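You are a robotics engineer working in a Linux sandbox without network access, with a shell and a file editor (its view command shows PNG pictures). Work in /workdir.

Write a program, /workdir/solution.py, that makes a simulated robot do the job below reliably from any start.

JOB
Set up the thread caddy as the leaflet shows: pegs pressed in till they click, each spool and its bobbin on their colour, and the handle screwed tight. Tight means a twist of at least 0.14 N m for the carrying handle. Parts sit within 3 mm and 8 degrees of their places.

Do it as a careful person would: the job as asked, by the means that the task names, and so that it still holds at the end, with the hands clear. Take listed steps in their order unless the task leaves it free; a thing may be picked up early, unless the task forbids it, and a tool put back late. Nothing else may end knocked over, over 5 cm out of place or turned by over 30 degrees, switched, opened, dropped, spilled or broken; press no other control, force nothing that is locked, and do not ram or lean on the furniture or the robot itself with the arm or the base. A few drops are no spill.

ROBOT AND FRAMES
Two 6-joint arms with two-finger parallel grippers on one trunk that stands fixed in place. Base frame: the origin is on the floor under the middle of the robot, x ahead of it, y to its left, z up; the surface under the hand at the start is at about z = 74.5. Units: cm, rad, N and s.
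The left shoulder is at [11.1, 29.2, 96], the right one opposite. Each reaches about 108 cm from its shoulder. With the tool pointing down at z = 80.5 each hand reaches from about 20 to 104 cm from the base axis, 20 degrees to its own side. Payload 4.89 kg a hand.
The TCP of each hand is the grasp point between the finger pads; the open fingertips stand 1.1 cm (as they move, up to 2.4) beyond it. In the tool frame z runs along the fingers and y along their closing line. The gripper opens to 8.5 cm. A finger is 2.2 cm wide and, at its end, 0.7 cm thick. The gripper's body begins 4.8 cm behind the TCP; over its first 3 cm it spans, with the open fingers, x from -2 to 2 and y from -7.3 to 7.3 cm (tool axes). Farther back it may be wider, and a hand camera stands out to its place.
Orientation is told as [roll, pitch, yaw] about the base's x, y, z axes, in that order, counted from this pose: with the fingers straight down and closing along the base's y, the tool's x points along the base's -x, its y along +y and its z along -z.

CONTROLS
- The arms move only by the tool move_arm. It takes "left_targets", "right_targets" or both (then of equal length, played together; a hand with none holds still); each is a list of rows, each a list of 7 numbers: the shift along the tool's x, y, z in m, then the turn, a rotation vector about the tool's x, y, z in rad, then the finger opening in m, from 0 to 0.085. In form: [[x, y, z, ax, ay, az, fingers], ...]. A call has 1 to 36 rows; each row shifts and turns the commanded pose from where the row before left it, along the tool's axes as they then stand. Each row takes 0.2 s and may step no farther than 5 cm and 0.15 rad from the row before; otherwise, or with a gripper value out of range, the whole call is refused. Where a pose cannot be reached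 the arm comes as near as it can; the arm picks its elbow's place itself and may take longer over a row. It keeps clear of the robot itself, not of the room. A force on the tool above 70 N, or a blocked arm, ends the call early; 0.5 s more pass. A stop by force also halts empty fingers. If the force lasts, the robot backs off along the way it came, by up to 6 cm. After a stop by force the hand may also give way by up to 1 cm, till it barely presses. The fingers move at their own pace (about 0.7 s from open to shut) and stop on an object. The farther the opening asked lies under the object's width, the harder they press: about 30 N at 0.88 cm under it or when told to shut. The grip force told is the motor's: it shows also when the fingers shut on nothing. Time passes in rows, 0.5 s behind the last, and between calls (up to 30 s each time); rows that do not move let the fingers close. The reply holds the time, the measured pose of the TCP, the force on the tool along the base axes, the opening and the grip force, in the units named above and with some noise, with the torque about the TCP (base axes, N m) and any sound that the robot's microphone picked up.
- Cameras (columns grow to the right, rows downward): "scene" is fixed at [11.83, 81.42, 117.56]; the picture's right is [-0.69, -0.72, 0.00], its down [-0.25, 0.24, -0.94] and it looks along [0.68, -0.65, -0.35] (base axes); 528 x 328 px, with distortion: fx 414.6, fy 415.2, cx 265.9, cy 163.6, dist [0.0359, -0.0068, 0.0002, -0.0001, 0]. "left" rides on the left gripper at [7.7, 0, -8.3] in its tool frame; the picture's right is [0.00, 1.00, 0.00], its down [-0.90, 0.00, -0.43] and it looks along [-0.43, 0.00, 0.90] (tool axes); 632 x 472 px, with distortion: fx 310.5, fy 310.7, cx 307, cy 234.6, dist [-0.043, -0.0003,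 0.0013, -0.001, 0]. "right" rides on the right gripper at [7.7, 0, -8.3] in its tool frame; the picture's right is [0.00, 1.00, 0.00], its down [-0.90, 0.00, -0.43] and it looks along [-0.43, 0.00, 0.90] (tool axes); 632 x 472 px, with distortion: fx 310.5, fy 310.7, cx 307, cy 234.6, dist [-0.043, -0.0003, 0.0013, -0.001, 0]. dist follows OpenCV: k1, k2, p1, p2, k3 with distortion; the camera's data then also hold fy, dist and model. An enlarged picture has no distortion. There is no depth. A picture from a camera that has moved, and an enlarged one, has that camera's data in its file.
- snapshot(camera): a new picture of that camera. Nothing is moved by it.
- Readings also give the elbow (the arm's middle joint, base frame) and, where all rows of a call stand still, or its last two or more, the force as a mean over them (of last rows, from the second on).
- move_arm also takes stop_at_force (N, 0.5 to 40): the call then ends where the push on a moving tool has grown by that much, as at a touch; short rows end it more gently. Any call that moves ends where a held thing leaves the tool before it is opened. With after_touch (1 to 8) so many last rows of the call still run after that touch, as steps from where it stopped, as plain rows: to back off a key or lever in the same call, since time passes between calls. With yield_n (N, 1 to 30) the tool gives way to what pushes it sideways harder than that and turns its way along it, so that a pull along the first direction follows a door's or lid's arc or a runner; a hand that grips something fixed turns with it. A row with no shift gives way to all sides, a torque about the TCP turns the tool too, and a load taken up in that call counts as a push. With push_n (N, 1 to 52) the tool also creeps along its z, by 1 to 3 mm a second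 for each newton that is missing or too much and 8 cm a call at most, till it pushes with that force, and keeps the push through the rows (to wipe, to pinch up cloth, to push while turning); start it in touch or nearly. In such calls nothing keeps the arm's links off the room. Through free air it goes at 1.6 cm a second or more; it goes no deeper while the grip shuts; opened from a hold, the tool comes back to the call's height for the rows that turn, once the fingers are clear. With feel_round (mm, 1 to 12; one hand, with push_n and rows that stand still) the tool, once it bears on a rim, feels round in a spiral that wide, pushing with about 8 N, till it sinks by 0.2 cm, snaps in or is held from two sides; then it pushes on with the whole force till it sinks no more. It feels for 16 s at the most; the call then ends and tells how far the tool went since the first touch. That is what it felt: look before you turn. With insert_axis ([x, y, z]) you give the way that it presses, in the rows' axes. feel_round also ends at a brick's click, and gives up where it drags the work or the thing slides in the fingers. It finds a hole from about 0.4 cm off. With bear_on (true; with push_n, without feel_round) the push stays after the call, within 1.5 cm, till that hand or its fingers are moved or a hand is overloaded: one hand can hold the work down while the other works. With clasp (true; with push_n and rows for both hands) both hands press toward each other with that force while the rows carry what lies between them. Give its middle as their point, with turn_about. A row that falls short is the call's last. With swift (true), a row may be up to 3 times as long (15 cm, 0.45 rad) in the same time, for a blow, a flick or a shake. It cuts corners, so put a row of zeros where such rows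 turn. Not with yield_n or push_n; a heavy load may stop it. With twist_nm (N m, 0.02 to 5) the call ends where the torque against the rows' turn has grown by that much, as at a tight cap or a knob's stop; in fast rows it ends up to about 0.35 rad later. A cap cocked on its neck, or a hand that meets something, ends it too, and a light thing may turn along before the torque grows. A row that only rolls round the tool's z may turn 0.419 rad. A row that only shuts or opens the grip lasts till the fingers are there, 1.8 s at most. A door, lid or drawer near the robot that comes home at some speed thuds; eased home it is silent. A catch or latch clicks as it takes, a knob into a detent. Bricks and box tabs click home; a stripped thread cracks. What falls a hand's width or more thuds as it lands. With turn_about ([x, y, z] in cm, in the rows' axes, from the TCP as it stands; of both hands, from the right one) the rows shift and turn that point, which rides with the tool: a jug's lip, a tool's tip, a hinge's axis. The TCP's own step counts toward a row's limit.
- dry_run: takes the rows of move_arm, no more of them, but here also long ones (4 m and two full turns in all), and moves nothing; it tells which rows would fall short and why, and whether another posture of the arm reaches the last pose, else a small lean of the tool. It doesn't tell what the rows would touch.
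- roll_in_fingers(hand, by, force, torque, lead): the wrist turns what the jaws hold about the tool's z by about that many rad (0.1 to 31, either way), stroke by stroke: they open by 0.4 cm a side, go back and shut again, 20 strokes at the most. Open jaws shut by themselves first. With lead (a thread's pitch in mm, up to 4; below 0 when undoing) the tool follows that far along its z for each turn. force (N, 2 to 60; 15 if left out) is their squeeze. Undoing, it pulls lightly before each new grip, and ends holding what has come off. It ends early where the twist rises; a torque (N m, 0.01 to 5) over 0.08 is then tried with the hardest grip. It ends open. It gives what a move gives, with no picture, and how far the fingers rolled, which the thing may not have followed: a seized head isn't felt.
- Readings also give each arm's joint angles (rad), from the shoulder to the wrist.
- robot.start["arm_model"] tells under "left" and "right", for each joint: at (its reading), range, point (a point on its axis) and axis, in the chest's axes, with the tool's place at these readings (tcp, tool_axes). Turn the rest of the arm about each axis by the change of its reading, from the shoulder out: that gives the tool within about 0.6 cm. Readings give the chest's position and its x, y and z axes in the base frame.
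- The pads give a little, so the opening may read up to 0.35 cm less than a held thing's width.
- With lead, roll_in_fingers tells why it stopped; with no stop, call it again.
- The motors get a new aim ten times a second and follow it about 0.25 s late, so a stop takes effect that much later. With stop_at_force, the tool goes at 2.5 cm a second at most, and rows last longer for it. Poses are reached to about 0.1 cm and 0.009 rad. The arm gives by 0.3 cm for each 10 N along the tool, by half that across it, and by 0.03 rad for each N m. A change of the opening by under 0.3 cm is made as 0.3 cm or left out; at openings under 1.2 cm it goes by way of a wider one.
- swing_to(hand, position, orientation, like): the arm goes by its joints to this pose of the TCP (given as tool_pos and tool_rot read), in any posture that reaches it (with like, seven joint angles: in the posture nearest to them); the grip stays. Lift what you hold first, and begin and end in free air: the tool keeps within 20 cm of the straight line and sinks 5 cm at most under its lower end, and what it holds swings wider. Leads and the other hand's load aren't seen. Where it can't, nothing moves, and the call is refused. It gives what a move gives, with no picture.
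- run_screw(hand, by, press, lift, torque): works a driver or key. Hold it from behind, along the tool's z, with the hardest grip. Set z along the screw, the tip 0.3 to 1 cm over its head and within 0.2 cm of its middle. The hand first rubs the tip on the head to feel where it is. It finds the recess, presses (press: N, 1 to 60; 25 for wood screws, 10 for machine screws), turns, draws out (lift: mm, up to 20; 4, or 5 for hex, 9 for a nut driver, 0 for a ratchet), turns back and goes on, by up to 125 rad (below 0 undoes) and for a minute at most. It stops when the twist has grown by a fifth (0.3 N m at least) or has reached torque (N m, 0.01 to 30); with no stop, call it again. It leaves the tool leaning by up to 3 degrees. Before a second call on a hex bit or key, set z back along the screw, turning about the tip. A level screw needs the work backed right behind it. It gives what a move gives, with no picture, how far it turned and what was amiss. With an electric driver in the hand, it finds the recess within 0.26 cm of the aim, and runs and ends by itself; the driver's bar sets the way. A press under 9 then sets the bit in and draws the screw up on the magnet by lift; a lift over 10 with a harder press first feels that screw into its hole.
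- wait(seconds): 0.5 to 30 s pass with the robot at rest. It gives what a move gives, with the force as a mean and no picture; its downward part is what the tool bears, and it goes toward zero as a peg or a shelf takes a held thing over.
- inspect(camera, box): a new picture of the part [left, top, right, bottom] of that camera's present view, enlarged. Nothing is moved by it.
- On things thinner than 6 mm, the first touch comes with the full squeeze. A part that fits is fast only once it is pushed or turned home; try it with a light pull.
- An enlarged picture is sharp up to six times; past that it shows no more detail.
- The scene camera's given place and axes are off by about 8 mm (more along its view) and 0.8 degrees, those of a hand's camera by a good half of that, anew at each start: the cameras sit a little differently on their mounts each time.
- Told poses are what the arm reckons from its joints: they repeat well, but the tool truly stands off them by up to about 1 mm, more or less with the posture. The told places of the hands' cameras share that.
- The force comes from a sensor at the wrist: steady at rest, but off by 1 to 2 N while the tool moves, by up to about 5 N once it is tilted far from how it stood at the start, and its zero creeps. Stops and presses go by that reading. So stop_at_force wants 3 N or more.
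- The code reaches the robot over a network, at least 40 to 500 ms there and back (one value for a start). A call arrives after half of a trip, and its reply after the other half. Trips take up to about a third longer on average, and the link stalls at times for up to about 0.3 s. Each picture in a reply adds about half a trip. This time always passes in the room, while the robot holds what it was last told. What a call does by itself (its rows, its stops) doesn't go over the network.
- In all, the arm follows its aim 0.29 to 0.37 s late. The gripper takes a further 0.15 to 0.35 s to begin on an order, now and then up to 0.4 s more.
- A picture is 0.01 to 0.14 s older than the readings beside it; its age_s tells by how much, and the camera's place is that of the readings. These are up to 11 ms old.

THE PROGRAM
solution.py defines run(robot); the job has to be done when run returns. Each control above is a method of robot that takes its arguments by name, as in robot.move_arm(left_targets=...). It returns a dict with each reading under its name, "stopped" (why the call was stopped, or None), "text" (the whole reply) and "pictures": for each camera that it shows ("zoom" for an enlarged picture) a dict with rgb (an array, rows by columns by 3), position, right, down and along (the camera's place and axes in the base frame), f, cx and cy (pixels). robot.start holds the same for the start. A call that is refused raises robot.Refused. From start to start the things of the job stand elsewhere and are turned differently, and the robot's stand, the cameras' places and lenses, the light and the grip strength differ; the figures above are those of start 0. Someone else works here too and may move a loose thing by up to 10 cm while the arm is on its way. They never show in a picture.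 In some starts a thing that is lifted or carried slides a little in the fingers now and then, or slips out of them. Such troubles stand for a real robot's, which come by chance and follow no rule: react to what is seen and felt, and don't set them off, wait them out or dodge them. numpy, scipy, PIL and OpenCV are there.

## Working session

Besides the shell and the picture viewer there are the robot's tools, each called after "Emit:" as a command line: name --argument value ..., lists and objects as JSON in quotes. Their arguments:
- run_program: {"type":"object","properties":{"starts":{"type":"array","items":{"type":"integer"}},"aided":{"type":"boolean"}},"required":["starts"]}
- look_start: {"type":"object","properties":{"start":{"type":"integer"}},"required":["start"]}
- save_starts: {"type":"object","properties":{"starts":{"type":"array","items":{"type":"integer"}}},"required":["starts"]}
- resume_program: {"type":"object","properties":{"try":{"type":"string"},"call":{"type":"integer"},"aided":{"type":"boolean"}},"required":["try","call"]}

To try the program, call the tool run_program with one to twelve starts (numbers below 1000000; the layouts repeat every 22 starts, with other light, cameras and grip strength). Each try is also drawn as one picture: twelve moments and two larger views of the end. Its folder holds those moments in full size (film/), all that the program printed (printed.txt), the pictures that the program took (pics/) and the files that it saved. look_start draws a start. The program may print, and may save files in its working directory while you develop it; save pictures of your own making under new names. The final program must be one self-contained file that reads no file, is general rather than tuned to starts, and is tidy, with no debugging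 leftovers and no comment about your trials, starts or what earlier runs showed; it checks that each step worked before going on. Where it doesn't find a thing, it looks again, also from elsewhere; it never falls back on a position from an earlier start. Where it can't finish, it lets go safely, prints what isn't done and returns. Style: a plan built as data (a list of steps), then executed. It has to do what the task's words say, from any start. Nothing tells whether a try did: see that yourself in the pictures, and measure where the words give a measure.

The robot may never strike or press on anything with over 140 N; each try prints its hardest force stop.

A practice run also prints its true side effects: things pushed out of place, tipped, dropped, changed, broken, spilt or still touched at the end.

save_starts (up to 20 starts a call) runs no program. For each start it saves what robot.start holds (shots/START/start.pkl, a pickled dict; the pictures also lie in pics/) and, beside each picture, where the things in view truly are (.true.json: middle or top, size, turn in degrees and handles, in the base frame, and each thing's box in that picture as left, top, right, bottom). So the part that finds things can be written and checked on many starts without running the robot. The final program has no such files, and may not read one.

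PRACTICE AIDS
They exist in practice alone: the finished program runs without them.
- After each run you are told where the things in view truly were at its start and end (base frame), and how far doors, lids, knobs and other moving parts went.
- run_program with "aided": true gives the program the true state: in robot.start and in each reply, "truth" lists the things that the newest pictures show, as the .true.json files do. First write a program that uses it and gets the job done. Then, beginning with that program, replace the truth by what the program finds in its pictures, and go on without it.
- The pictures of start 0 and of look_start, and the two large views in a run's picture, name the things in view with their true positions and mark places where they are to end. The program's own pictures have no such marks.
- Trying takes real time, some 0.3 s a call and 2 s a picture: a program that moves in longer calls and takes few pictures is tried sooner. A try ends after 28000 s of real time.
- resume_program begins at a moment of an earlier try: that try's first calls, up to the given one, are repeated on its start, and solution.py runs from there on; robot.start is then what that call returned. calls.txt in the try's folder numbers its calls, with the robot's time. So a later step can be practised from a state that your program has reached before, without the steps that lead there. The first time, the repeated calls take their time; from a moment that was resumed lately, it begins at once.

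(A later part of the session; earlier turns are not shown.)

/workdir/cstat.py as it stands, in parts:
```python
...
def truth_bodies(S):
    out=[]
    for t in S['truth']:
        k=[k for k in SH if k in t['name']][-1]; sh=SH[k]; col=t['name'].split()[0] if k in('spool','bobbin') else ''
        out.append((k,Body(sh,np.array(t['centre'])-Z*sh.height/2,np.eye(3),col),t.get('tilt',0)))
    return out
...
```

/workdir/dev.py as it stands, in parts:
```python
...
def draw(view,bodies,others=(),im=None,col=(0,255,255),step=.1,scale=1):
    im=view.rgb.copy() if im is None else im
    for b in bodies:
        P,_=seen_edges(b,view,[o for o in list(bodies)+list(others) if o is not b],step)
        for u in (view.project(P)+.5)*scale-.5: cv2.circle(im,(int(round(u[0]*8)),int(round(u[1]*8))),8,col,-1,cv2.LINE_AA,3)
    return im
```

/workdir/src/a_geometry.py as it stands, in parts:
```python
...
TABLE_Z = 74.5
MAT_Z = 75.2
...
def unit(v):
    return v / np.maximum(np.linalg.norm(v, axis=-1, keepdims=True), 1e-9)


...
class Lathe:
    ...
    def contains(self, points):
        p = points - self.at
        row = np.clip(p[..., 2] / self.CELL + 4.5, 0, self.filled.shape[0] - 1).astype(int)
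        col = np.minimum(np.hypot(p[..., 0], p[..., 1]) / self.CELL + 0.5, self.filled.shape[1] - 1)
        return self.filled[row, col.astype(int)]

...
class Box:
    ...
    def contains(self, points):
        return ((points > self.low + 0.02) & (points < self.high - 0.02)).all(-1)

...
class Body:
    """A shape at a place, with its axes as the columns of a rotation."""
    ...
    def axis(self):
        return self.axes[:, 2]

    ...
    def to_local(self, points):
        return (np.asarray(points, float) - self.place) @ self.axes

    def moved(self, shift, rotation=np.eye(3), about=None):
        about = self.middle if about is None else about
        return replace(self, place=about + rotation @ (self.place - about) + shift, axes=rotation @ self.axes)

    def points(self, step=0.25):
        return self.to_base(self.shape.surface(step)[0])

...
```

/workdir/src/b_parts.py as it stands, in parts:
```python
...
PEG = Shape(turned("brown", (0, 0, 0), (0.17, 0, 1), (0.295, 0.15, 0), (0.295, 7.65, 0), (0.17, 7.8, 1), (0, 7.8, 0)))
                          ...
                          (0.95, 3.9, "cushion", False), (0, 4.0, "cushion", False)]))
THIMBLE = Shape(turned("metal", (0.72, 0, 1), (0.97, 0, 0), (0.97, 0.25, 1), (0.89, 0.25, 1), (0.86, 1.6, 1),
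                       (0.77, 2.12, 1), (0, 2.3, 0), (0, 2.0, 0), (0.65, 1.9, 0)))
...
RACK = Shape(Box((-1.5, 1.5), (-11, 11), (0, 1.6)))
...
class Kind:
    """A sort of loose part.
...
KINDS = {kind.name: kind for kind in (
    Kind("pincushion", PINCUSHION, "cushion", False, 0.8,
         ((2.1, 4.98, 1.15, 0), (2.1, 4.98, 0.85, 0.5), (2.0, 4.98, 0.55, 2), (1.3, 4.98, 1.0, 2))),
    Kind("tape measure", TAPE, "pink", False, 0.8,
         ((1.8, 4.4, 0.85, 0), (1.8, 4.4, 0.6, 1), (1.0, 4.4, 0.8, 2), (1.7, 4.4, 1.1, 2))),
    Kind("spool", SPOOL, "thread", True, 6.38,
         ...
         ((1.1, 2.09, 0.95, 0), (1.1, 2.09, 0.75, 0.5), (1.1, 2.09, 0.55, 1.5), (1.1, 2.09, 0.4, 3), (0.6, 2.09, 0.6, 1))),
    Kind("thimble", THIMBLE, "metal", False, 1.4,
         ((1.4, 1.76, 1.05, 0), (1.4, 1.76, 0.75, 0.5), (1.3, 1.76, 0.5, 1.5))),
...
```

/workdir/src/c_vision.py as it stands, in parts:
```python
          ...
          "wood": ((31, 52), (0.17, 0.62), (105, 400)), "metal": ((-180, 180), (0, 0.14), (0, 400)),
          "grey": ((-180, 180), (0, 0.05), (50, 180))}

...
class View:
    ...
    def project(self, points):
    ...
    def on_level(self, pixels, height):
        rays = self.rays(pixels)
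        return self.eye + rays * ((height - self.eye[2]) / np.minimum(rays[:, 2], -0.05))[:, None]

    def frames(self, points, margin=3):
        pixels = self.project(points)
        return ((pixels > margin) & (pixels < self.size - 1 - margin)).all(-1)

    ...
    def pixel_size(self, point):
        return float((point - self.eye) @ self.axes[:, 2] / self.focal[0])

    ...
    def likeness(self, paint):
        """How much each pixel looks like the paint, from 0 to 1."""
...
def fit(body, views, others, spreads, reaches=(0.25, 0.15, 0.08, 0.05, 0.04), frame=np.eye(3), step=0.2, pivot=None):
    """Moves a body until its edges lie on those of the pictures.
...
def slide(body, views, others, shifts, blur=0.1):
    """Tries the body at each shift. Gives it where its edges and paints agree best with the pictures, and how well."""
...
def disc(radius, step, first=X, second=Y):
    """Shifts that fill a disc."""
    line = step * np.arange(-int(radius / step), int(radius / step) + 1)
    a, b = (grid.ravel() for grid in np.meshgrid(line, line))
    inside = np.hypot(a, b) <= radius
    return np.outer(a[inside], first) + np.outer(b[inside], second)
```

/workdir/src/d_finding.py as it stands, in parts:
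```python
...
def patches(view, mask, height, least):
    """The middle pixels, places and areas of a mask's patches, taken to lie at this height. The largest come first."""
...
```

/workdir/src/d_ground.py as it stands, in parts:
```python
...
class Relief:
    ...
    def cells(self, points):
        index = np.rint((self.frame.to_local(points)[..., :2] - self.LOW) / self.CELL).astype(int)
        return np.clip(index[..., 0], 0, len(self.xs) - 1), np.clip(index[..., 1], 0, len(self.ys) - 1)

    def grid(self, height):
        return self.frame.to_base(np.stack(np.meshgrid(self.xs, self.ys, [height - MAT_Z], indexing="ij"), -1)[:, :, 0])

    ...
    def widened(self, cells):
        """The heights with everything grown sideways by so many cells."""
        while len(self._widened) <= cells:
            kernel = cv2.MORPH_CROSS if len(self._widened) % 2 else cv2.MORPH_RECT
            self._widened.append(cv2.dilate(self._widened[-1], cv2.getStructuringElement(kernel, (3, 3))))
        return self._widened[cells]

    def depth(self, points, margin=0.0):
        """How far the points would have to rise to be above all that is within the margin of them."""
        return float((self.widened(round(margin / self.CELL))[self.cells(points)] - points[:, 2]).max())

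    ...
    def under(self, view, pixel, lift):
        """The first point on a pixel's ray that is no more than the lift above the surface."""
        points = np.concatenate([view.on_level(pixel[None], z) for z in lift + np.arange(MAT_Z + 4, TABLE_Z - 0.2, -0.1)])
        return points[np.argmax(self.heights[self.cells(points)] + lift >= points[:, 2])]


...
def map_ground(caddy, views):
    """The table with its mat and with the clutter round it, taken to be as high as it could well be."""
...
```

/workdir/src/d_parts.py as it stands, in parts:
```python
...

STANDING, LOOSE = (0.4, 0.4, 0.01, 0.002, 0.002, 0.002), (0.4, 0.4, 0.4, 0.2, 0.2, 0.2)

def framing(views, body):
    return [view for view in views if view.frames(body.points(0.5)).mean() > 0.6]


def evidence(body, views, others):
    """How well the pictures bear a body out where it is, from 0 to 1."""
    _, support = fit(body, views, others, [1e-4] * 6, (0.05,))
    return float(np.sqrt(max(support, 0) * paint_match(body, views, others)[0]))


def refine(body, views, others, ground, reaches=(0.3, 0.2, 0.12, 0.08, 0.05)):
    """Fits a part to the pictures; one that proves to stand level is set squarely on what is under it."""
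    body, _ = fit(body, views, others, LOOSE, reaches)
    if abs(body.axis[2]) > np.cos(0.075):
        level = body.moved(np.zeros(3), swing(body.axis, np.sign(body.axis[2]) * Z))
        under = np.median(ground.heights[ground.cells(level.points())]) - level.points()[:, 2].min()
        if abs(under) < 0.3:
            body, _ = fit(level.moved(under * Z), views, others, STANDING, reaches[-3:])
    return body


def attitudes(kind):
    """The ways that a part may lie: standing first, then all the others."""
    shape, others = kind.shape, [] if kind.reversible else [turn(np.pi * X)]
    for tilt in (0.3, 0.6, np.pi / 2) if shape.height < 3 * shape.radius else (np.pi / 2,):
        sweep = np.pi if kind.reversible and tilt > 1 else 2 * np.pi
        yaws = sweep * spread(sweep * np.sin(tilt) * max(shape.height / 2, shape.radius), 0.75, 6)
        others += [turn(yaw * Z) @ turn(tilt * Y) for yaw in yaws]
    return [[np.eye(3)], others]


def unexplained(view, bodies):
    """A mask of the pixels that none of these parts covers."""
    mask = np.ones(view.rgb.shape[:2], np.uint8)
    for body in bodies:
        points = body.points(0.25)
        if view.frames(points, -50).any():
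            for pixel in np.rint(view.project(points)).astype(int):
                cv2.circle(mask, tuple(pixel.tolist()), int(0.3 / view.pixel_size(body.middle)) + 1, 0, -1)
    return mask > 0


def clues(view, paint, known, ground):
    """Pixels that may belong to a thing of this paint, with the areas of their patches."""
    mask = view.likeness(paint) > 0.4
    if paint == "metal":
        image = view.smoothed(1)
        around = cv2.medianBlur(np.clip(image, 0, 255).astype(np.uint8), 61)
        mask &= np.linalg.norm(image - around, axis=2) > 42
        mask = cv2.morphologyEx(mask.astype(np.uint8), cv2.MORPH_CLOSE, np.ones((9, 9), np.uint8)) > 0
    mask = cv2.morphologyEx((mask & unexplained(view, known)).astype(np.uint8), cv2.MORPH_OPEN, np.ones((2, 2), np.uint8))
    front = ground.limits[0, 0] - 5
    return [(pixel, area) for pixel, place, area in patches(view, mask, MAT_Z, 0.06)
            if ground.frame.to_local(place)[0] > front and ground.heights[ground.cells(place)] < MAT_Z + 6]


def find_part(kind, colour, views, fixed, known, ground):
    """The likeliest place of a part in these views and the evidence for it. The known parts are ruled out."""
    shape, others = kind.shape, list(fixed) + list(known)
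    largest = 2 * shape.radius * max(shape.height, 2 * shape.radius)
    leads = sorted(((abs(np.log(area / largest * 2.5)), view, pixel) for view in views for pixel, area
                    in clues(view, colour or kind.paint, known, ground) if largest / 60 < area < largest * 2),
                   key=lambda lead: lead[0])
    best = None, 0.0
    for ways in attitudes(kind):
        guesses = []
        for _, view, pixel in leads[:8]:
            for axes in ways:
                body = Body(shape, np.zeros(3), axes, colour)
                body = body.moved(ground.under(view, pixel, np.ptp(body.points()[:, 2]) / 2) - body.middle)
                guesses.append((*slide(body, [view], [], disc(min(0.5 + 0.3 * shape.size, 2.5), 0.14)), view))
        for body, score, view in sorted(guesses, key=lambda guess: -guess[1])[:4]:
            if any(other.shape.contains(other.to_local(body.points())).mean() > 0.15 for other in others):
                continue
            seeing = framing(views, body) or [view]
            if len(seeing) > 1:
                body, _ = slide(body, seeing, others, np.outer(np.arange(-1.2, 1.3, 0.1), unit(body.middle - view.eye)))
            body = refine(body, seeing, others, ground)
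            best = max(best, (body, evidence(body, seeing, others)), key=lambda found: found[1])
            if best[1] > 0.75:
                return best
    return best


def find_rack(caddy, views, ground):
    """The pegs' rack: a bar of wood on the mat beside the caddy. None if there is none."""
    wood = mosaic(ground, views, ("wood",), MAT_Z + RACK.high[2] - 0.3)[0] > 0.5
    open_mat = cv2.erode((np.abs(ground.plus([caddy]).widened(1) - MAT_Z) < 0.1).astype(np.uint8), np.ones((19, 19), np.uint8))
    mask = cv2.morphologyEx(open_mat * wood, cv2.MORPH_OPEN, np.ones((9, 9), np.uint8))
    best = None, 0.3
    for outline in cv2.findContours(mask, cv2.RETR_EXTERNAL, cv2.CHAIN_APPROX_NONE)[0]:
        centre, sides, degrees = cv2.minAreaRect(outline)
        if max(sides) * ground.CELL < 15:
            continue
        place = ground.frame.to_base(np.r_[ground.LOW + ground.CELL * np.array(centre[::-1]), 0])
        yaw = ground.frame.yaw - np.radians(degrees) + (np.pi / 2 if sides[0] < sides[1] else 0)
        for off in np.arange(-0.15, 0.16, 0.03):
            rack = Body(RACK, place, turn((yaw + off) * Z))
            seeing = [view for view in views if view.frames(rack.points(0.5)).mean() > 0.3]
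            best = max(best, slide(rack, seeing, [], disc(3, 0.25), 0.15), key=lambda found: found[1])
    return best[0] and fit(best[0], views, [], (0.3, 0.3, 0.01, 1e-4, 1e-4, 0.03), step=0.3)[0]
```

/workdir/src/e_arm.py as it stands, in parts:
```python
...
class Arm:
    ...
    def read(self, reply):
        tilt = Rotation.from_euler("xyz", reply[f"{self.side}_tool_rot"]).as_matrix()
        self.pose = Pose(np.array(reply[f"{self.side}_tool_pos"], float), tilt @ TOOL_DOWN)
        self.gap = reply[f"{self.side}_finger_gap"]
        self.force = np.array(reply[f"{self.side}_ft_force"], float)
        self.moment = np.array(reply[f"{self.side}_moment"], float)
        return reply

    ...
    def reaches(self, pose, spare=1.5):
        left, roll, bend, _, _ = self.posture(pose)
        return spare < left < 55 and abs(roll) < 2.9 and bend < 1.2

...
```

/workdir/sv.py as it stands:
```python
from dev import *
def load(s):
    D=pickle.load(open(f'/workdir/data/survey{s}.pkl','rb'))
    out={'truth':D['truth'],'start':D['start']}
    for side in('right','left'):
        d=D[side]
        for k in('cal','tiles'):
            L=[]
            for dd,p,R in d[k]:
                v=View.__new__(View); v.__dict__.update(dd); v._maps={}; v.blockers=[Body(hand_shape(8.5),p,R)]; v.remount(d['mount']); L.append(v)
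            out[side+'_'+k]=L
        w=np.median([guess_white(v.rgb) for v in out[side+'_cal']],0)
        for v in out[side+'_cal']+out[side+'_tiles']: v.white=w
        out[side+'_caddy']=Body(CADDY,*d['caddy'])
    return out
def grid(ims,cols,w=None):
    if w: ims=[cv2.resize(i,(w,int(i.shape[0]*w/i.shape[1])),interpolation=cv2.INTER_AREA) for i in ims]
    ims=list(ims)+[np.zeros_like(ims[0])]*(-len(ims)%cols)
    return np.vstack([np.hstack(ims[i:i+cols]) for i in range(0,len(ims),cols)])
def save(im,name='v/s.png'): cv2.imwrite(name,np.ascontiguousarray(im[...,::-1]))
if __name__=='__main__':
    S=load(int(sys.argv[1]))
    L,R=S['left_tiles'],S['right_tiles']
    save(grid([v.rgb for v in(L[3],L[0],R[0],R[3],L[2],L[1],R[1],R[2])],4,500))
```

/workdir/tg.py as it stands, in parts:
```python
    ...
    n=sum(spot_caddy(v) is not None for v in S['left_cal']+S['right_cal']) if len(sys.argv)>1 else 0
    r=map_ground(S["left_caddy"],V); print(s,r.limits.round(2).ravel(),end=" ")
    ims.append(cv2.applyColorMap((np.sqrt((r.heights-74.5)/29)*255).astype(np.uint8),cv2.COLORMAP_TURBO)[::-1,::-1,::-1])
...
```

View /workdir/v/s.png

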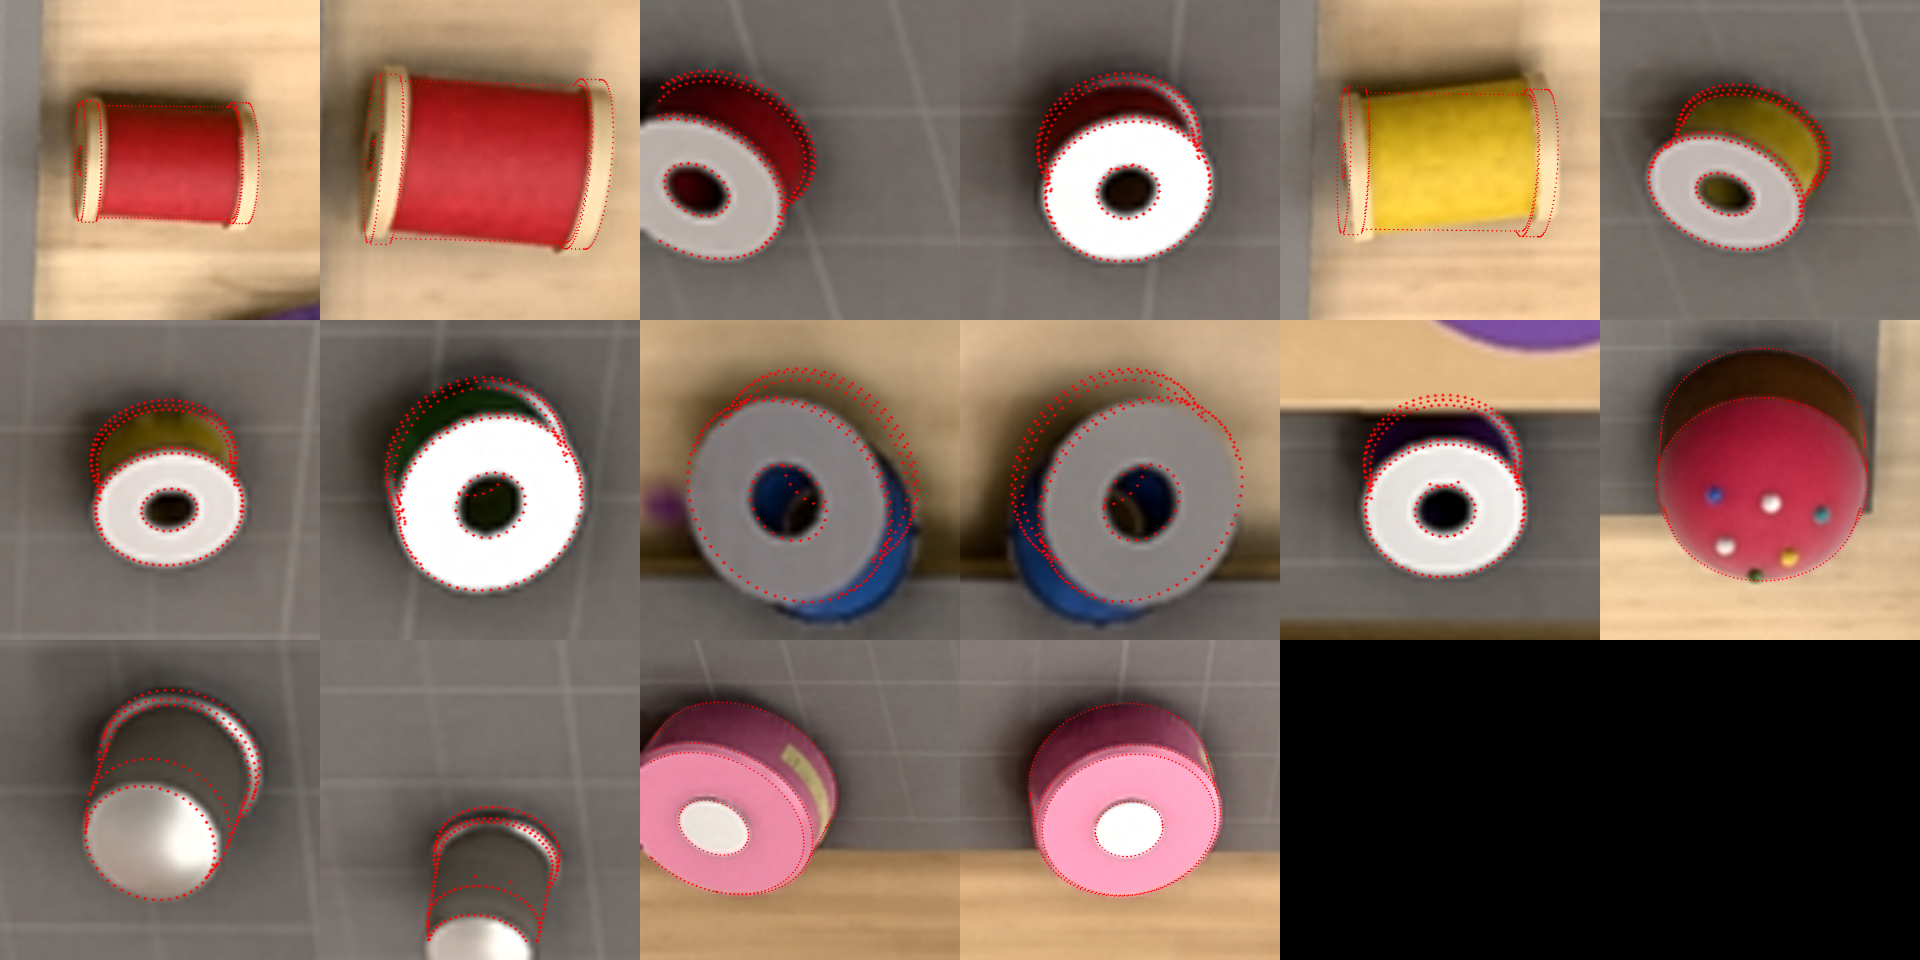

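```bash
cd /workdir && export OMP_NUM_THREADS=1 OPENBLAS_NUM_THREADS=1 && cat > t3.py <<'E'
from cstat import *
np.set_printoptions(precision=2,suppress=True,linewidth=200)
ims=[]
def crop(v,p,k=3,w=32):
    c=v.project(p); x0,y0=(c-w).clip(0,v.size-2*w).astype(int)
    return cv2.resize(np.clip(v.rgb[y0:y0+2*w,x0:x0+2*w]/v.white,0,255).astype(np.uint8),(160,160),interpolation=cv2.INTER_CUBIC)
for s in range(22):
    S=load(s); V=S['left_tiles']+S['right_tiles']
    for k,b,tl in truth_bodies(S):
        if k=='thimble':
            for v in (framing(V,b)*2)[:2]: ims.append(crop(v,b.middle))
save(grid(ims,11))
E
python t3.py
```

```text
(no output)
```

View /workdir/v/s.png

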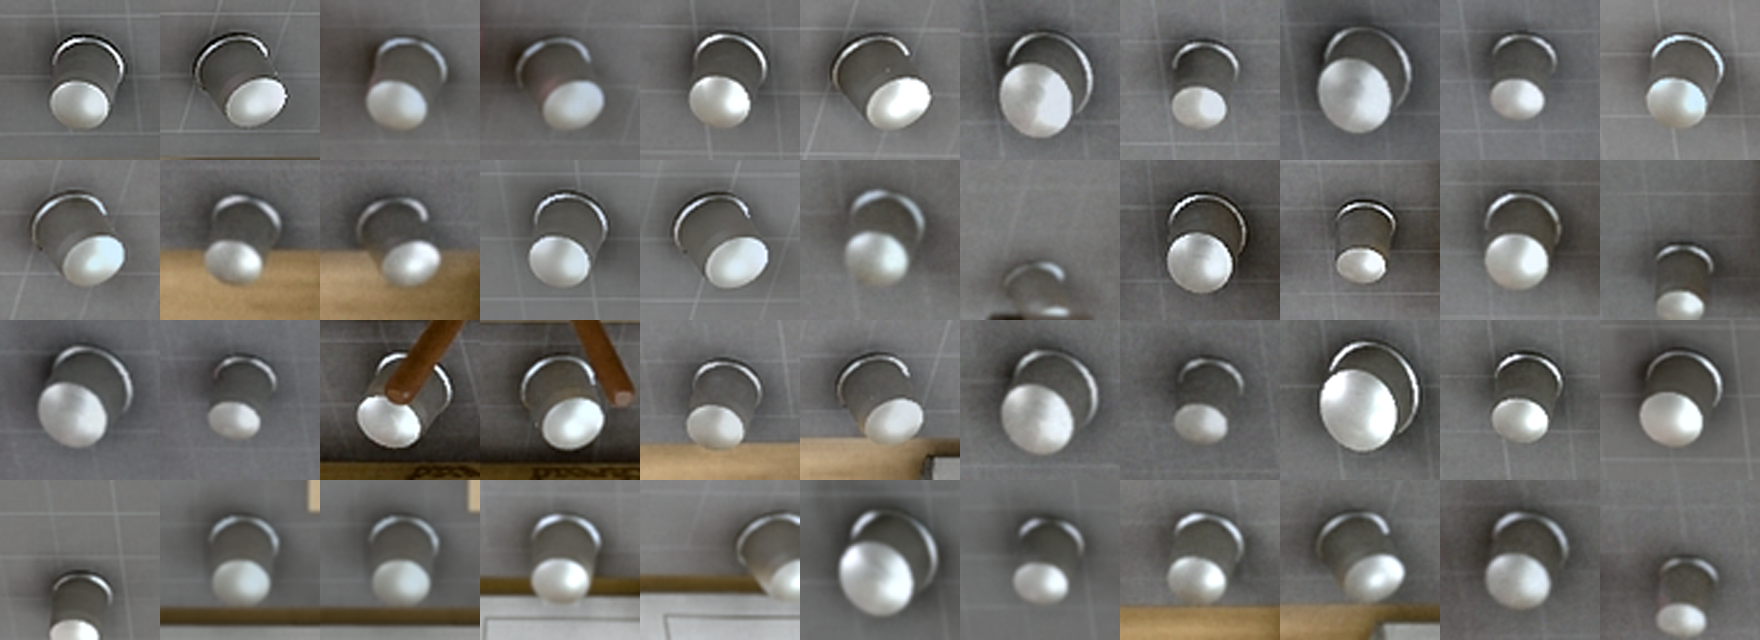

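```bash
cd /workdir && export OMP_NUM_THREADS=1 OPENBLAS_NUM_THREADS=1 && python - <<'E'
import re
p='src/b_parts.py'; s=open(p).read()
s=s.replace('(0.89, 0.25, 1), (0.86, 1.6, 1),','(0.89, 0.25, 1), (0.86, 1.6, 0),')
s=s.replace('Kind("thimble", THIMBLE, "metal"','Kind("thimble", THIMBLE, "shine"')
open(p,'w').write(s)
p='src/c_vision.py'; s=open(p).read()
s=s.replace('''"grey": ((-180, 180), (0, 0.05), (50, 180))}''','''"shine": ((-180, 180), (0, 0.16), (172, 400)), "grey": ((-180, 180), (0, 0.05), (50, 180))}''')
open(p,'w').write(s)
p='src/d_parts.py'; s=open(p).read()
a=s.index('    if paint == "metal":'); b=s.index('    mask = cv2.morphologyEx((mask & unexplained')
s=s[:a]+s[b:]
s=s.replace('''    body, _ = fit(body, views, others, LOOSE, reaches)
    if abs''','''    body, _ = fit(body, views, others, LOOSE, reaches)
    rays = unit(np.array([body.middle - view.eye for view in views]))
    if (rays @ rays.T).min() > np.cos(0.2):
        for _ in range(2):
            body = body.moved(rays[0] / min(rays[0, 2], -0.3) * ground.depth(body.points()))
        body, _ = fit(body, views, others, RESTING, reaches[-3:])
    if abs''')
s=s.replace('''STANDING, LOOSE = (0.4, 0.4, 0.01, 0.002, 0.002, 0.002), (0.4, 0.4, 0.4, 0.2, 0.2, 0.2)''','''# How far a fit may shift a part along x, y and z and turn it about them.
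STANDING = (0.4, 0.4, 0.005, 0.001, 0.001, 0.001)
RESTING = (0.4, 0.4, 0.005, 0.2, 0.2, 0.2)
LOOSE = (0.4, 0.4, 0.4, 0.2, 0.2, 0.2)''')
s=s.replace('''            best = max(best, (body, evidence(body, seeing, others)), key=lambda found: found[1])
            if best[1] > 0.75:''','''            likely = 0.8 if body.axis[2] < -0.5 and not kind.reversible else 1
            best = max(best, (body, likely * evidence(body, seeing, others)), key=lambda found: found[1])
            if best[1] > 0.7:''')
open(p,'w').write(s)
E
time python tf.py 0 1 12 16 3 19
```

```text
0 2/21s rack[-19.23   0.06] pegs0.68 han e0.81 d0.00 t88/ 10s
1 2/53s rack[-19.25  -0.03] pegs0.60 spor e0.66 d0.07 t0/0 7s | spog e0.80 d0.24 t87/90 7s | spob e0.68 d0.07 t16/17 7s | han e0.71 d0.00 t87/ 9s
12 1/26s rack[-19.27  -0.01] pegs0.67 !spog e0.77 d1.20 t19/15 7s | han e0.82 d0.00 t87/ 10s | bobr e0.60 d0.17 t21/25 2s
16 1/40s rack[-19.28  -0.08] pegs0.63 spor e0.82 d0.10 t90/90 7s | !spoy e0.32 d44.27 t15/90 7s | han e0.82 d0.00 t87/ 9s | boby e0.63 d0.07 t0/0 3s
3 1/50s rack[-19.25   0.  ] pegs0.58 pin e0.67 d0.21 t0/0 9s | tap e0.66 d0.18 t0/0 8s | spoy e0.82 d0.11 t16/16 7s | spop e0.68 d0.15 t0/0 7s | han e0.84 d0.00 t87/ 10s | !bobr e0.66 d0.20 t9/0 2s | bobg e0.62 d0.23 t18/24 3s
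19 1/36s rack[-19.23  -0.92] pegs0.00 spop e0.85 d0.09 t88/90 7s | han e0.71 d0.00 t85/ 10s | !bobr e0.62 d0.30 t19/0 2s | boby e0.60 d0.17 t6/0 3s | !bobg e0.57 d0.10 t17/26 3s
real	2m3.442s
user	3m43.808s
sys	0m0.836s
```

```bash
cd /workdir && export OMP_NUM_THREADS=1 OPENBLAS_NUM_THREADS=1 && cat > ov.py <<'E'
from cstat import *
ims=[]
for arg in sys.argv[1:]:
    s,*vs=arg.split(':'); S=load(s); W=pickle.load(open(f'data/world{s}.pkl','rb'))
    B=[Body(KINDS[k].shape,p,a,c) for (k,c),(p,a) in W['found'].items()]+[Body(RACK,*W['rack'])]+[Body(PEG,*p) for p in W['pegs']]
    for a in vs:
        v=S[('left' if a[0]=='l' else 'right')+'_tiles'][int(a[1])]; ims.append(draw(v,[b for b in B if v.frames(b.middle,-100)],step=.25))
save(grid(ims,3))
E
python ov.py 12:l1:l2 16:l2:l3 19:r1:r2
```

```text
(no output)
```

View /workdir/v/s.png

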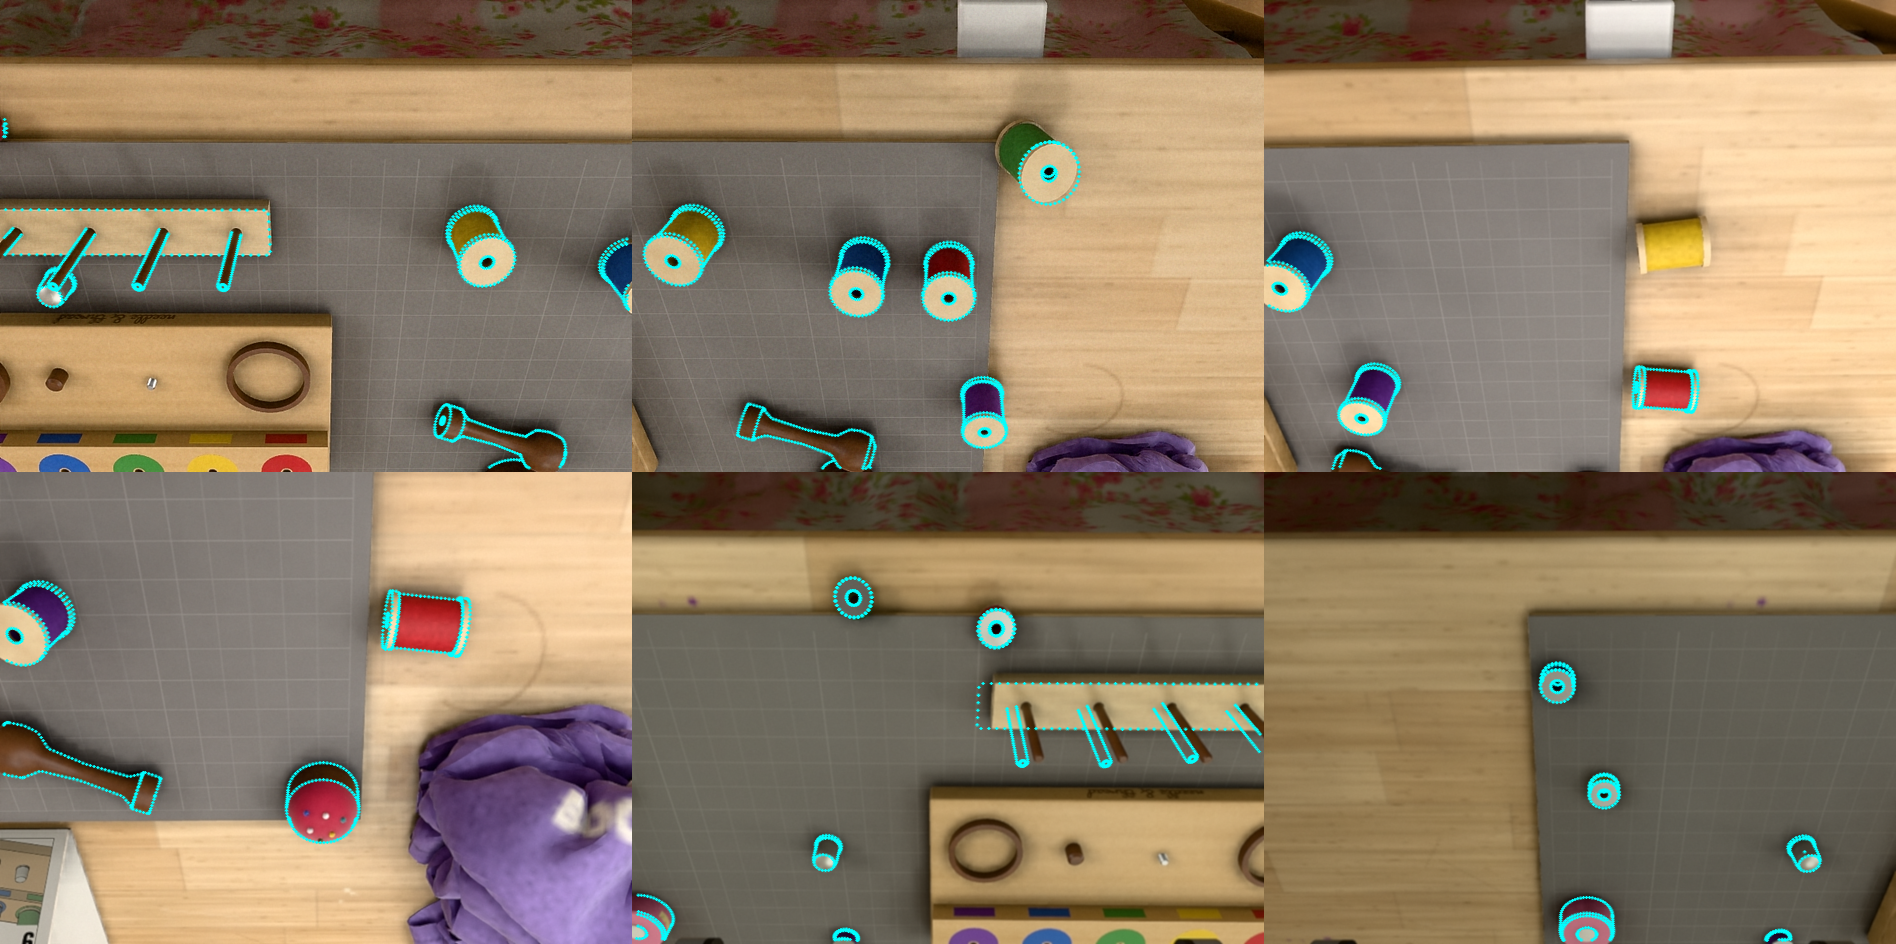

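```bash
cd /workdir && export OMP_NUM_THREADS=1 OPENBLAS_NUM_THREADS=1 && cat > t3.py <<'E'
from cstat import *
np.set_printoptions(precision=2,suppress=True,linewidth=200)
S=load(16); V=S['left_tiles']+S['right_tiles']; c=S['left_caddy']; g=map_ground(c,V)
for i,v in enumerate(V):
    print(i,[(c.to_local(v.on_level(p[None],MAT_Z))[0,:2].round(0),round(a,1)) for p,a in clues(v,'yellow',[],g)][:8])
save(grid([np.repeat((255*V[i].likeness('yellow'))[...,None],3,2).astype(np.uint8) for i in(0,1,2,3,4,5)],3,500))
E
python t3.py
```

```text
0 [(array([2., 5.]), np.float64(16.1)), (array([-1.,  5.]), np.float64(2.3)), (array([-2., -1.]), np.float64(1.6))]
1 [(array([3., 5.]), np.float64(6.4)), (array([0., 5.]), np.float64(5.1)), (array([-20.,  -2.]), np.float64(4.1)), (array([ 0., -1.]), np.float64(2.9)), (array([-20.,   8.]), np.float64(2.6)), (array([-20.,   4.]), np.float64(0.7)), (array([-23.,  14.]), np.float64(0.2)), (array([-29.,  29.]), np.float64(0.2))]
2 [(array([-18.,  46.]), np.float64(13.6)), (array([-29.,  28.]), np.float64(0.1)), (array([-29.,  31.]), np.float64(0.1))]
3 []
4 [(array([3., 7.]), np.float64(5.2)), (array([-1.,  1.]), np.float64(1.4)), (array([-1.,  6.]), np.float64(0.3)), (array([  9., -18.]), np.float64(0.3)), (array([  9., -20.]), np.float64(0.1)), (array([  9., -19.]), np.float64(0.1))]
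5 [(array([-20.,  -3.]), np.float64(8.1)), (array([3., 8.]), np.float64(5.6)), (array([0., 7.]), np.float64(4.9)), (array([0., 1.]), np.float64(2.5)), (array([ -6., -36.]), np.float64(2.0)), (array([-12.,  -6.]), np.float64(0.3)), (array([-25., -26.]), np.float64(0.3)), (array([-12.,  -7.]), np.float64(0.3))]
6 [(array([ -6., -36.]), np.float64(1.4)), (array([-29., -27.]), np.float64(0.2)), (array([-29., -35.]), np.float64(0.1))]
7 [(array([ -7., -36.]), np.float64(0.4))]
```

View /workdir/v/s.png

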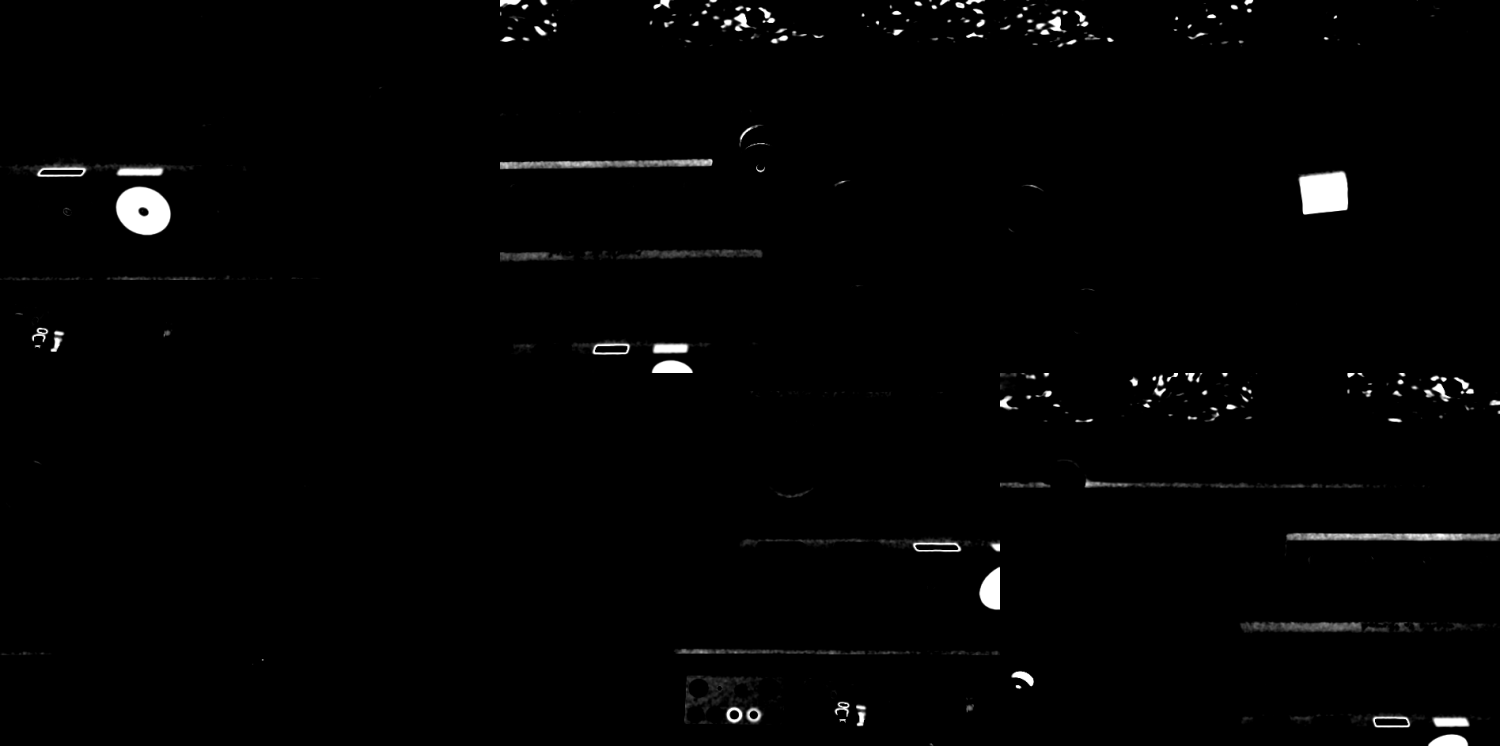

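```bash
cd /workdir && python - <<'E'
p='src/d_parts.py'; s=open(p).read()
a=s.index('def clues('); b=s.index('def find_rack(')
s=s[:a]+'''def leads(kind, colour, views, known, ground):
    """Patches of a part's paint that no known part explains, as (view, pixel), the most promising first."""
    largest = 2 * kind.shape.radius * max(kind.shape.height, 2 * kind.shape.radius)
    found = []
    for view in views:
        mask = (view.likeness(colour or kind.paint) > 0.4) & unexplained(view, known)
        mask = cv2.morphologyEx(mask.astype(np.uint8), cv2.MORPH_OPEN, np.ones((2, 2), np.uint8))
        for pixel, _, area in patches(view, mask, MAT_Z, largest / 60)[:30]:
            place = ground.under(view, pixel, 0.3)
            level = ground.widened(2)[ground.cells(place)] - MAT_Z
            if area < 2 * largest and level < 6 and ground.frame.to_local(place)[0] > ground.limits[0, 0] - 5:
                found.append((abs(np.log(area / largest * 2.5)) + 2 * (level > 1), place, view, pixel))
    kept = []
    for lead in sorted(found, key=lambda lead: lead[0]):
        if sum(np.linalg.norm((lead[1] - other[1])[:2]) < 3 for other in kept) < 2:
            kept.append(lead)
    return [lead[2:] for lead in kept]


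def find_part(kind, colour, views, fixed, known, ground):
    """The likeliest place of a part in these views and the evidence for it. The known parts are ruled out."""
    shape, others = kind.shape, list(fixed) + list(known)
    patches_seen = leads(kind, colour, views, known, ground)
    standing, lying = attitudes(kind)
    best = None, 0.0
    for ways, tried in ((standing, patches_seen[:8]), (lying, patches_seen[:2]), (lying, patches_seen[2:10])):
        guesses = []
        for (view, pixel), axes in itertools.product(tried, ways):
            body = Body(shape, np.zeros(3), axes, colour)
            body = body.moved(ground.under(view, pixel, np.ptp(body.points()[:, 2]) / 2) - body.middle)
            guesses.append((*slide(body, [view], [], disc(min(0.5 + 0.3 * shape.size, 2.5), 0.14)), view))
        guesses = [guess for guess in sorted(guesses, key=lambda guess: -guess[1])[:20] if not clashes(guess[0], others)]
        for body, _, view in guesses[:5]:
            seeing = framing(views, body) or [view]
            if len(seeing) > 1:
                body, _ = slide(body, seeing, others, np.outer(np.arange(-1.2, 1.3, 0.1), unit(body.middle - view.eye)))
            body = refine(body, seeing, others, ground)
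            likely = 0.8 if body.axis[2] < -0.5 and not kind.reversible else 1
            best = max(best, (body, likely * evidence(body, seeing, others)), key=lambda found: found[1])
            if best[1] > SURE + 0.1:
                break
        if best[1] > SURE:
            break
    return best


def find_near(body, views, others, ground, radius=0.6):
    """A part that should be about where this body is, and the evidence for it."""
    seeing = framing(views, body)
    if not seeing:
        return body, 0.0
    body = refine(slide(body, seeing, others, disc(radius, 0.1))[0], seeing, others, ground)
    return body, evidence(body, seeing, others)


'''+s[b:]
s=s.replace('''def refine(''','''def clashes(body, others):
    return any(other.shape.contains(other.to_local(body.points())).mean() > 0.2 for other in others)


def refine(''')
s=s.replace("return [[np.eye(3)], others]","return [np.eye(3)], others")
s=s.replace('''LOOSE = (0.4, 0.4, 0.4, 0.2, 0.2, 0.2)''','''LOOSE = (0.4, 0.4, 0.4, 0.2, 0.2, 0.2)
# Evidence that ends a search, and the least that counts as a sighting.
SURE, SEEN = 0.65, 0.48''')
a=s.index('def unexplained('); b=s.index('def leads(')
s=s[:a]+'''def unexplained(view, bodies):
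    """A mask of the pixels that none of these parts covers."""
    mask = np.zeros(view.rgb.shape[:2], np.uint8)
    for body in bodies:
        points = body.points(0.25)
        if view.frames(points, -50).any():
            outline = cv2.convexHull(np.rint(view.project(points)).astype(np.int32))
            cv2.fillConvexPoly(mask, outline, 1)
            cv2.polylines(mask, [outline], True, 1, int(0.4 / view.pixel_size(body.middle)) + 1)
    return mask == 0


'''+s[b:]
open(p,'w').write(s)
p='src/d_ground.py'; s=open(p).read()
s=s.replace('''        points = np.concatenate([view.on_level(pixel[None], z) for z in lift + np.arange(MAT_Z + 4, TABLE_Z - 0.2, -0.1)])
''','''        levels = lift + np.arange(MAT_Z + 4, TABLE_Z - 0.2, -0.1)
        points = view.on_level(np.tile(pixel, (len(levels), 1)), levels)
''')
open(p,'w').write(s)
E
python - <<'E'
import pickle,numpy as np
D=pickle.load(open('/workdir/data/survey0.pkl','rb'))
m=D['start']['arm_model']['left']
for k,v in m.items(): print(k,np.round(np.array(v,float),2).tolist())
print([k for k in D['start']])
print(D['truth'][:2])
E
grep -h -A12 "roll" runs/014*/printed.txt | head -30; cat x_handle.py | tail -25
```

```text
at [-0.38, 0.12, 0.0, 1.8, 1.91, 1.57, -0.38]
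range [[-2.97, 2.97], [-1.66, 1.95], [0.0, 0.0], [0.03, 2.86], [-1.15, 4.76], [-2.97, 2.97], [-3.05, 3.05]]
point [[6.0, 42.0, 0.0], [11.11, 29.18, 0.0], [11.11, 29.18, 0.0], [10.84, 43.17, 42.21], [45.13, 56.83, 29.02], [49.83, 45.03, 29.02], [59.12, 48.73, 19.02]]
axis [[0.0, 0.0, -1.0], [-0.37, 0.93, 0.0], [0.0, 0.0, 0.0], [-0.37, 0.93, 0.0], [0.37, -0.93, 0.0], [0.93, 0.37, 0.0], [-0.0, 0.0, 1.0]]
slides [0.0, 0.0, 0.0, 0.0, 0.0, 0.0, 0.0]
tcp [59.12, 48.73, 4.81]
tool_axes [[-1.0, 0.0, -0.0], [0.0, 1.0, -0.0], [0.0, -0.0, -1.0]]
['stopped', 'text', 'clock', 'left_tool_pos', 'left_tool_rot', 'left_ft_force', 'left_moment', 'left_finger_gap', 'left_gripper_force', 'left_joint angles', 'left_elbow', 'right_tool_pos', 'right_tool_rot', 'right_ft_force', 'right_moment', 'right_finger_gap', 'right_gripper_force', 'right_joint angles', 'right_elbow', 'chest position', 'chest axes', 'truth', 'pictures', 'arm_model']
[{'name': 'red spool', 'centre': [65.6, 53.8, 77.4], 'size': [3.2, 3.2, 4.4], 'yaw': -105.0, 'tilt': 0, 'foot_top_z': [75.2, 79.6]}, {'name': 'red bobbin', 'centre': [59.4, -19.9, 75.1], 'size': [2.1, 2.1, 1.2], 'yaw': -117.0, 'tilt': 0, 'foot_top_z': [74.5, 75.7]}]
roll [-7.98  2.18 10.49] F [0.5 0.  0.4] M [0.03 0.06 0.01] gap 0.0 27.4 | the jaws are shut, and hold nothing | fingers rolled: 0.0 / strokes: 0 / stopped: the jaws are shut, and hold nothing
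foot [-0.28  0.14 -0.72] 0.23200000000000004
['stopped', 'text', 'clock', 'fingers rolled', 'strokes', 'truth', 'pictures']
roll [-7.98  2.18 10.49] F [ 0.4 -0.1  0.5] M [0.03 0.04 0.01] gap 0.0 27.6 | the jaws are shut, and hold nothing | fingers rolled: 0.0 / strokes: 0 / stopped: the jaws are shut, and hold nothing
foot [-0.28  0.14 -0.72] 0.23200000000000004
roll [-7.98  2.18 10.49] F [ 0.5 -0.3  0.4] M [0.07 0.07 0.01] gap 0.0 27.3 | the jaws are shut, and hold nothing | fingers rolled: 0.0 / strokes: 0 / stopped: the jaws are shut, and hold nothing
foot [-0.28  0.14 -0.72] 0.23200000000000004
roll [-7.98  2.18 10.49] F [ 0.5 -0.1  0.5] M [0.04 0.05 0.01] gap 0.0 27.7 | the jaws are shut, and hold nothing | fingers rolled: 0.0 / strokes: 0 / stopped: the jaws are shut, and hold nothing
foot [-0.28  0.14 -0.72] 0.23200000000000004
roll [-7.98  2.18 10.49] F [ 0.7 -0.2  0.6] M [0.05 0.08 0.01] gap 0.0 27.4 | the jaws are shut, and hold nothing | fingers rolled: 0.0 / strokes: 0 / stopped: the jaws are shut, and hold nothing
foot [-0.28  0.14 -0.72] 0.23200000000000004
end [-0.02 -0.02 -0.11] 0.040469732135534286 [ 0.01  0.02 -0.  ] -0.00024316900198520508
    h=Body(HANDLE,np.array([89.42,42.94,75.76]),swing(Z,np.array([-0.7556,-0.643,0.1246])))
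    u=h.axis; gy=np.arctan2(-u[1],-u[0]); G=tool_axes(gy,.75); p=h.to_base([0,0,9.1])
    a.opening=5.5
    a.move(Pose(p+12*Z,G)); a.move(Pose(p+5*Z,G)); v=a.picture(h.middle,18); h,sup=fit(h,[v],[],(.3,.3,.05,.03,.03,.03)); shot('a0',v,[h]); print(sup)
    p=h.to_base([0,0,9.1])+.3*Z-.3*G[:,2]
    r=a.move(Pose(p,G),pace=.5,stop_at_force=6); say('down',a,r); r=a.set_fingers(0); say('grip',a,r)
    local=Body(HANDLE,(h.place-a.pose.place)@a.pose.axes,a.pose.axes.T@h.axes)
    held=lambda: Body(HANDLE,a.pose.place+a.pose.axes@local.place,a.pose.axes@local.axes)
    a.move(a.pose.shifted(14*Z)); v=a.picture(held().middle,18); h,sup=fit(held(),[v],[],(.3,.1,.3,.03,.15,.03),(.8,.5,.3,.2,.1,.05),a.pose.axes); shot('a1',v,[h]); print('inhand',sup,(h.middle-held().middle)@a.pose.axes,angle_between(h.axis,held().axis))
    local=Body(HANDLE,(h.place-a.pose.place)@a.pose.axes,a.pose.axes.T@h.axes)
    spot=caddy.to_base([-3,21,0]); R=turn((1.2-a.pose.yaw)*Z)@swing(h.axis,Z)@a.pose.axes; P=Pose(spot-R@local.place,R); print('reach',a.reaches(P),R[:,2],a.posture(P)[:3])
    a.move(P.shifted(8*Z)); a.move(P.shifted(1*Z)); v=a.picture(held().middle,18); h,sup=fit(held(),[v],[],(.3,.1,.3,.03,.15,.03),(.5,.3,.2,.1,.05),a.pose.axes); shot('a2',v,[h]); print('inhand',sup,(h.middle-held().middle)@a.pose.axes,h.axis)
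    r=a.move(a.pose.shifted(-2*Z),pace=.2,stop_at_force=4); say('set',a,r); print(held().place)
    a.set_fingers(6); a.move(a.pose.shifted(-5*R[:,2]),pace=1.5); h=Body(HANDLE,spot)
    R=tool_axes(yaw,0); a.move(Pose(spot+16*Z,R)); v=a.picture(h.middle,18); h,sup=fit(h,[v],[],(.5,.5,.01,.002,.002,.002),(.6,.4,.25,.15,.08,.05)); shot('a3',v,[h]); print('stand',sup,h.place-spot)
    a.move(Pose(h.place+9.3*Z,R),pace=1.5); r=a.set_fingers(0); say('grip',a,r)
    local=Body(HANDLE,(h.place-a.pose.place)@a.pose.axes,a.pose.axes.T@h.axes)
    stud=caddy.to_base(STUD); a.move(a.pose.shifted(6*Z),Pose(stud+3*Z-R@local.place,R)); a.move(Pose(stud+1.3*Z-R@local.place,R))
    v=a.picture(held().middle,18); h,sup=fit(held(),[v],[caddy],(.3,.1,.02,.03,.05,.03),frame=a.pose.axes); c2,s2=fit(caddy,[v],[h],(.2,.2,.001,1e-4,1e-4,.002)); shot('a4',v,[h,c2]); d=c2.to_base(STUD)-h.place; print('inhand',sup,d,h.axis); d[2]=0
    a.move(a.pose.shifted(d)); r=a.move(a.pose.shifted(-2*Z),pace=.2,stop_at_force=4); say('stud',a,r,caddy); print('foot',held().place-stud)
    for k in range(5):
        r=robot.roll_in_fingers(hand='left',by=6.3,force=15,torque=.2,lead=1.0); a.read(r); say('roll',a,r,caddy); print('foot',held().place-stud,a.pose.yaw)
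        if k==0: print([k for k in r if not k.startswith(('left_','right','chest'))])
        if k<2: shot(f'b{k}',a.picture(stud+3*Z,18))
    a.opening=6;a.move(Pose(stud+16*Z,R)); v=a.picture(stud+5*Z,22); h,sup=fit(Body(HANDLE,stud),[v],[caddy],(.01,.01,.5,.01,.01,.01)); c3,s2=fit(caddy,[v],[h],(.5,.5,.001,1e-4,1e-4,.05)); shot('c0',v,[h,c3]); print('end',h.place-stud,sup,c3.place-caddy.place,c3.axes[1,0]-caddy.axes[1,0])
```

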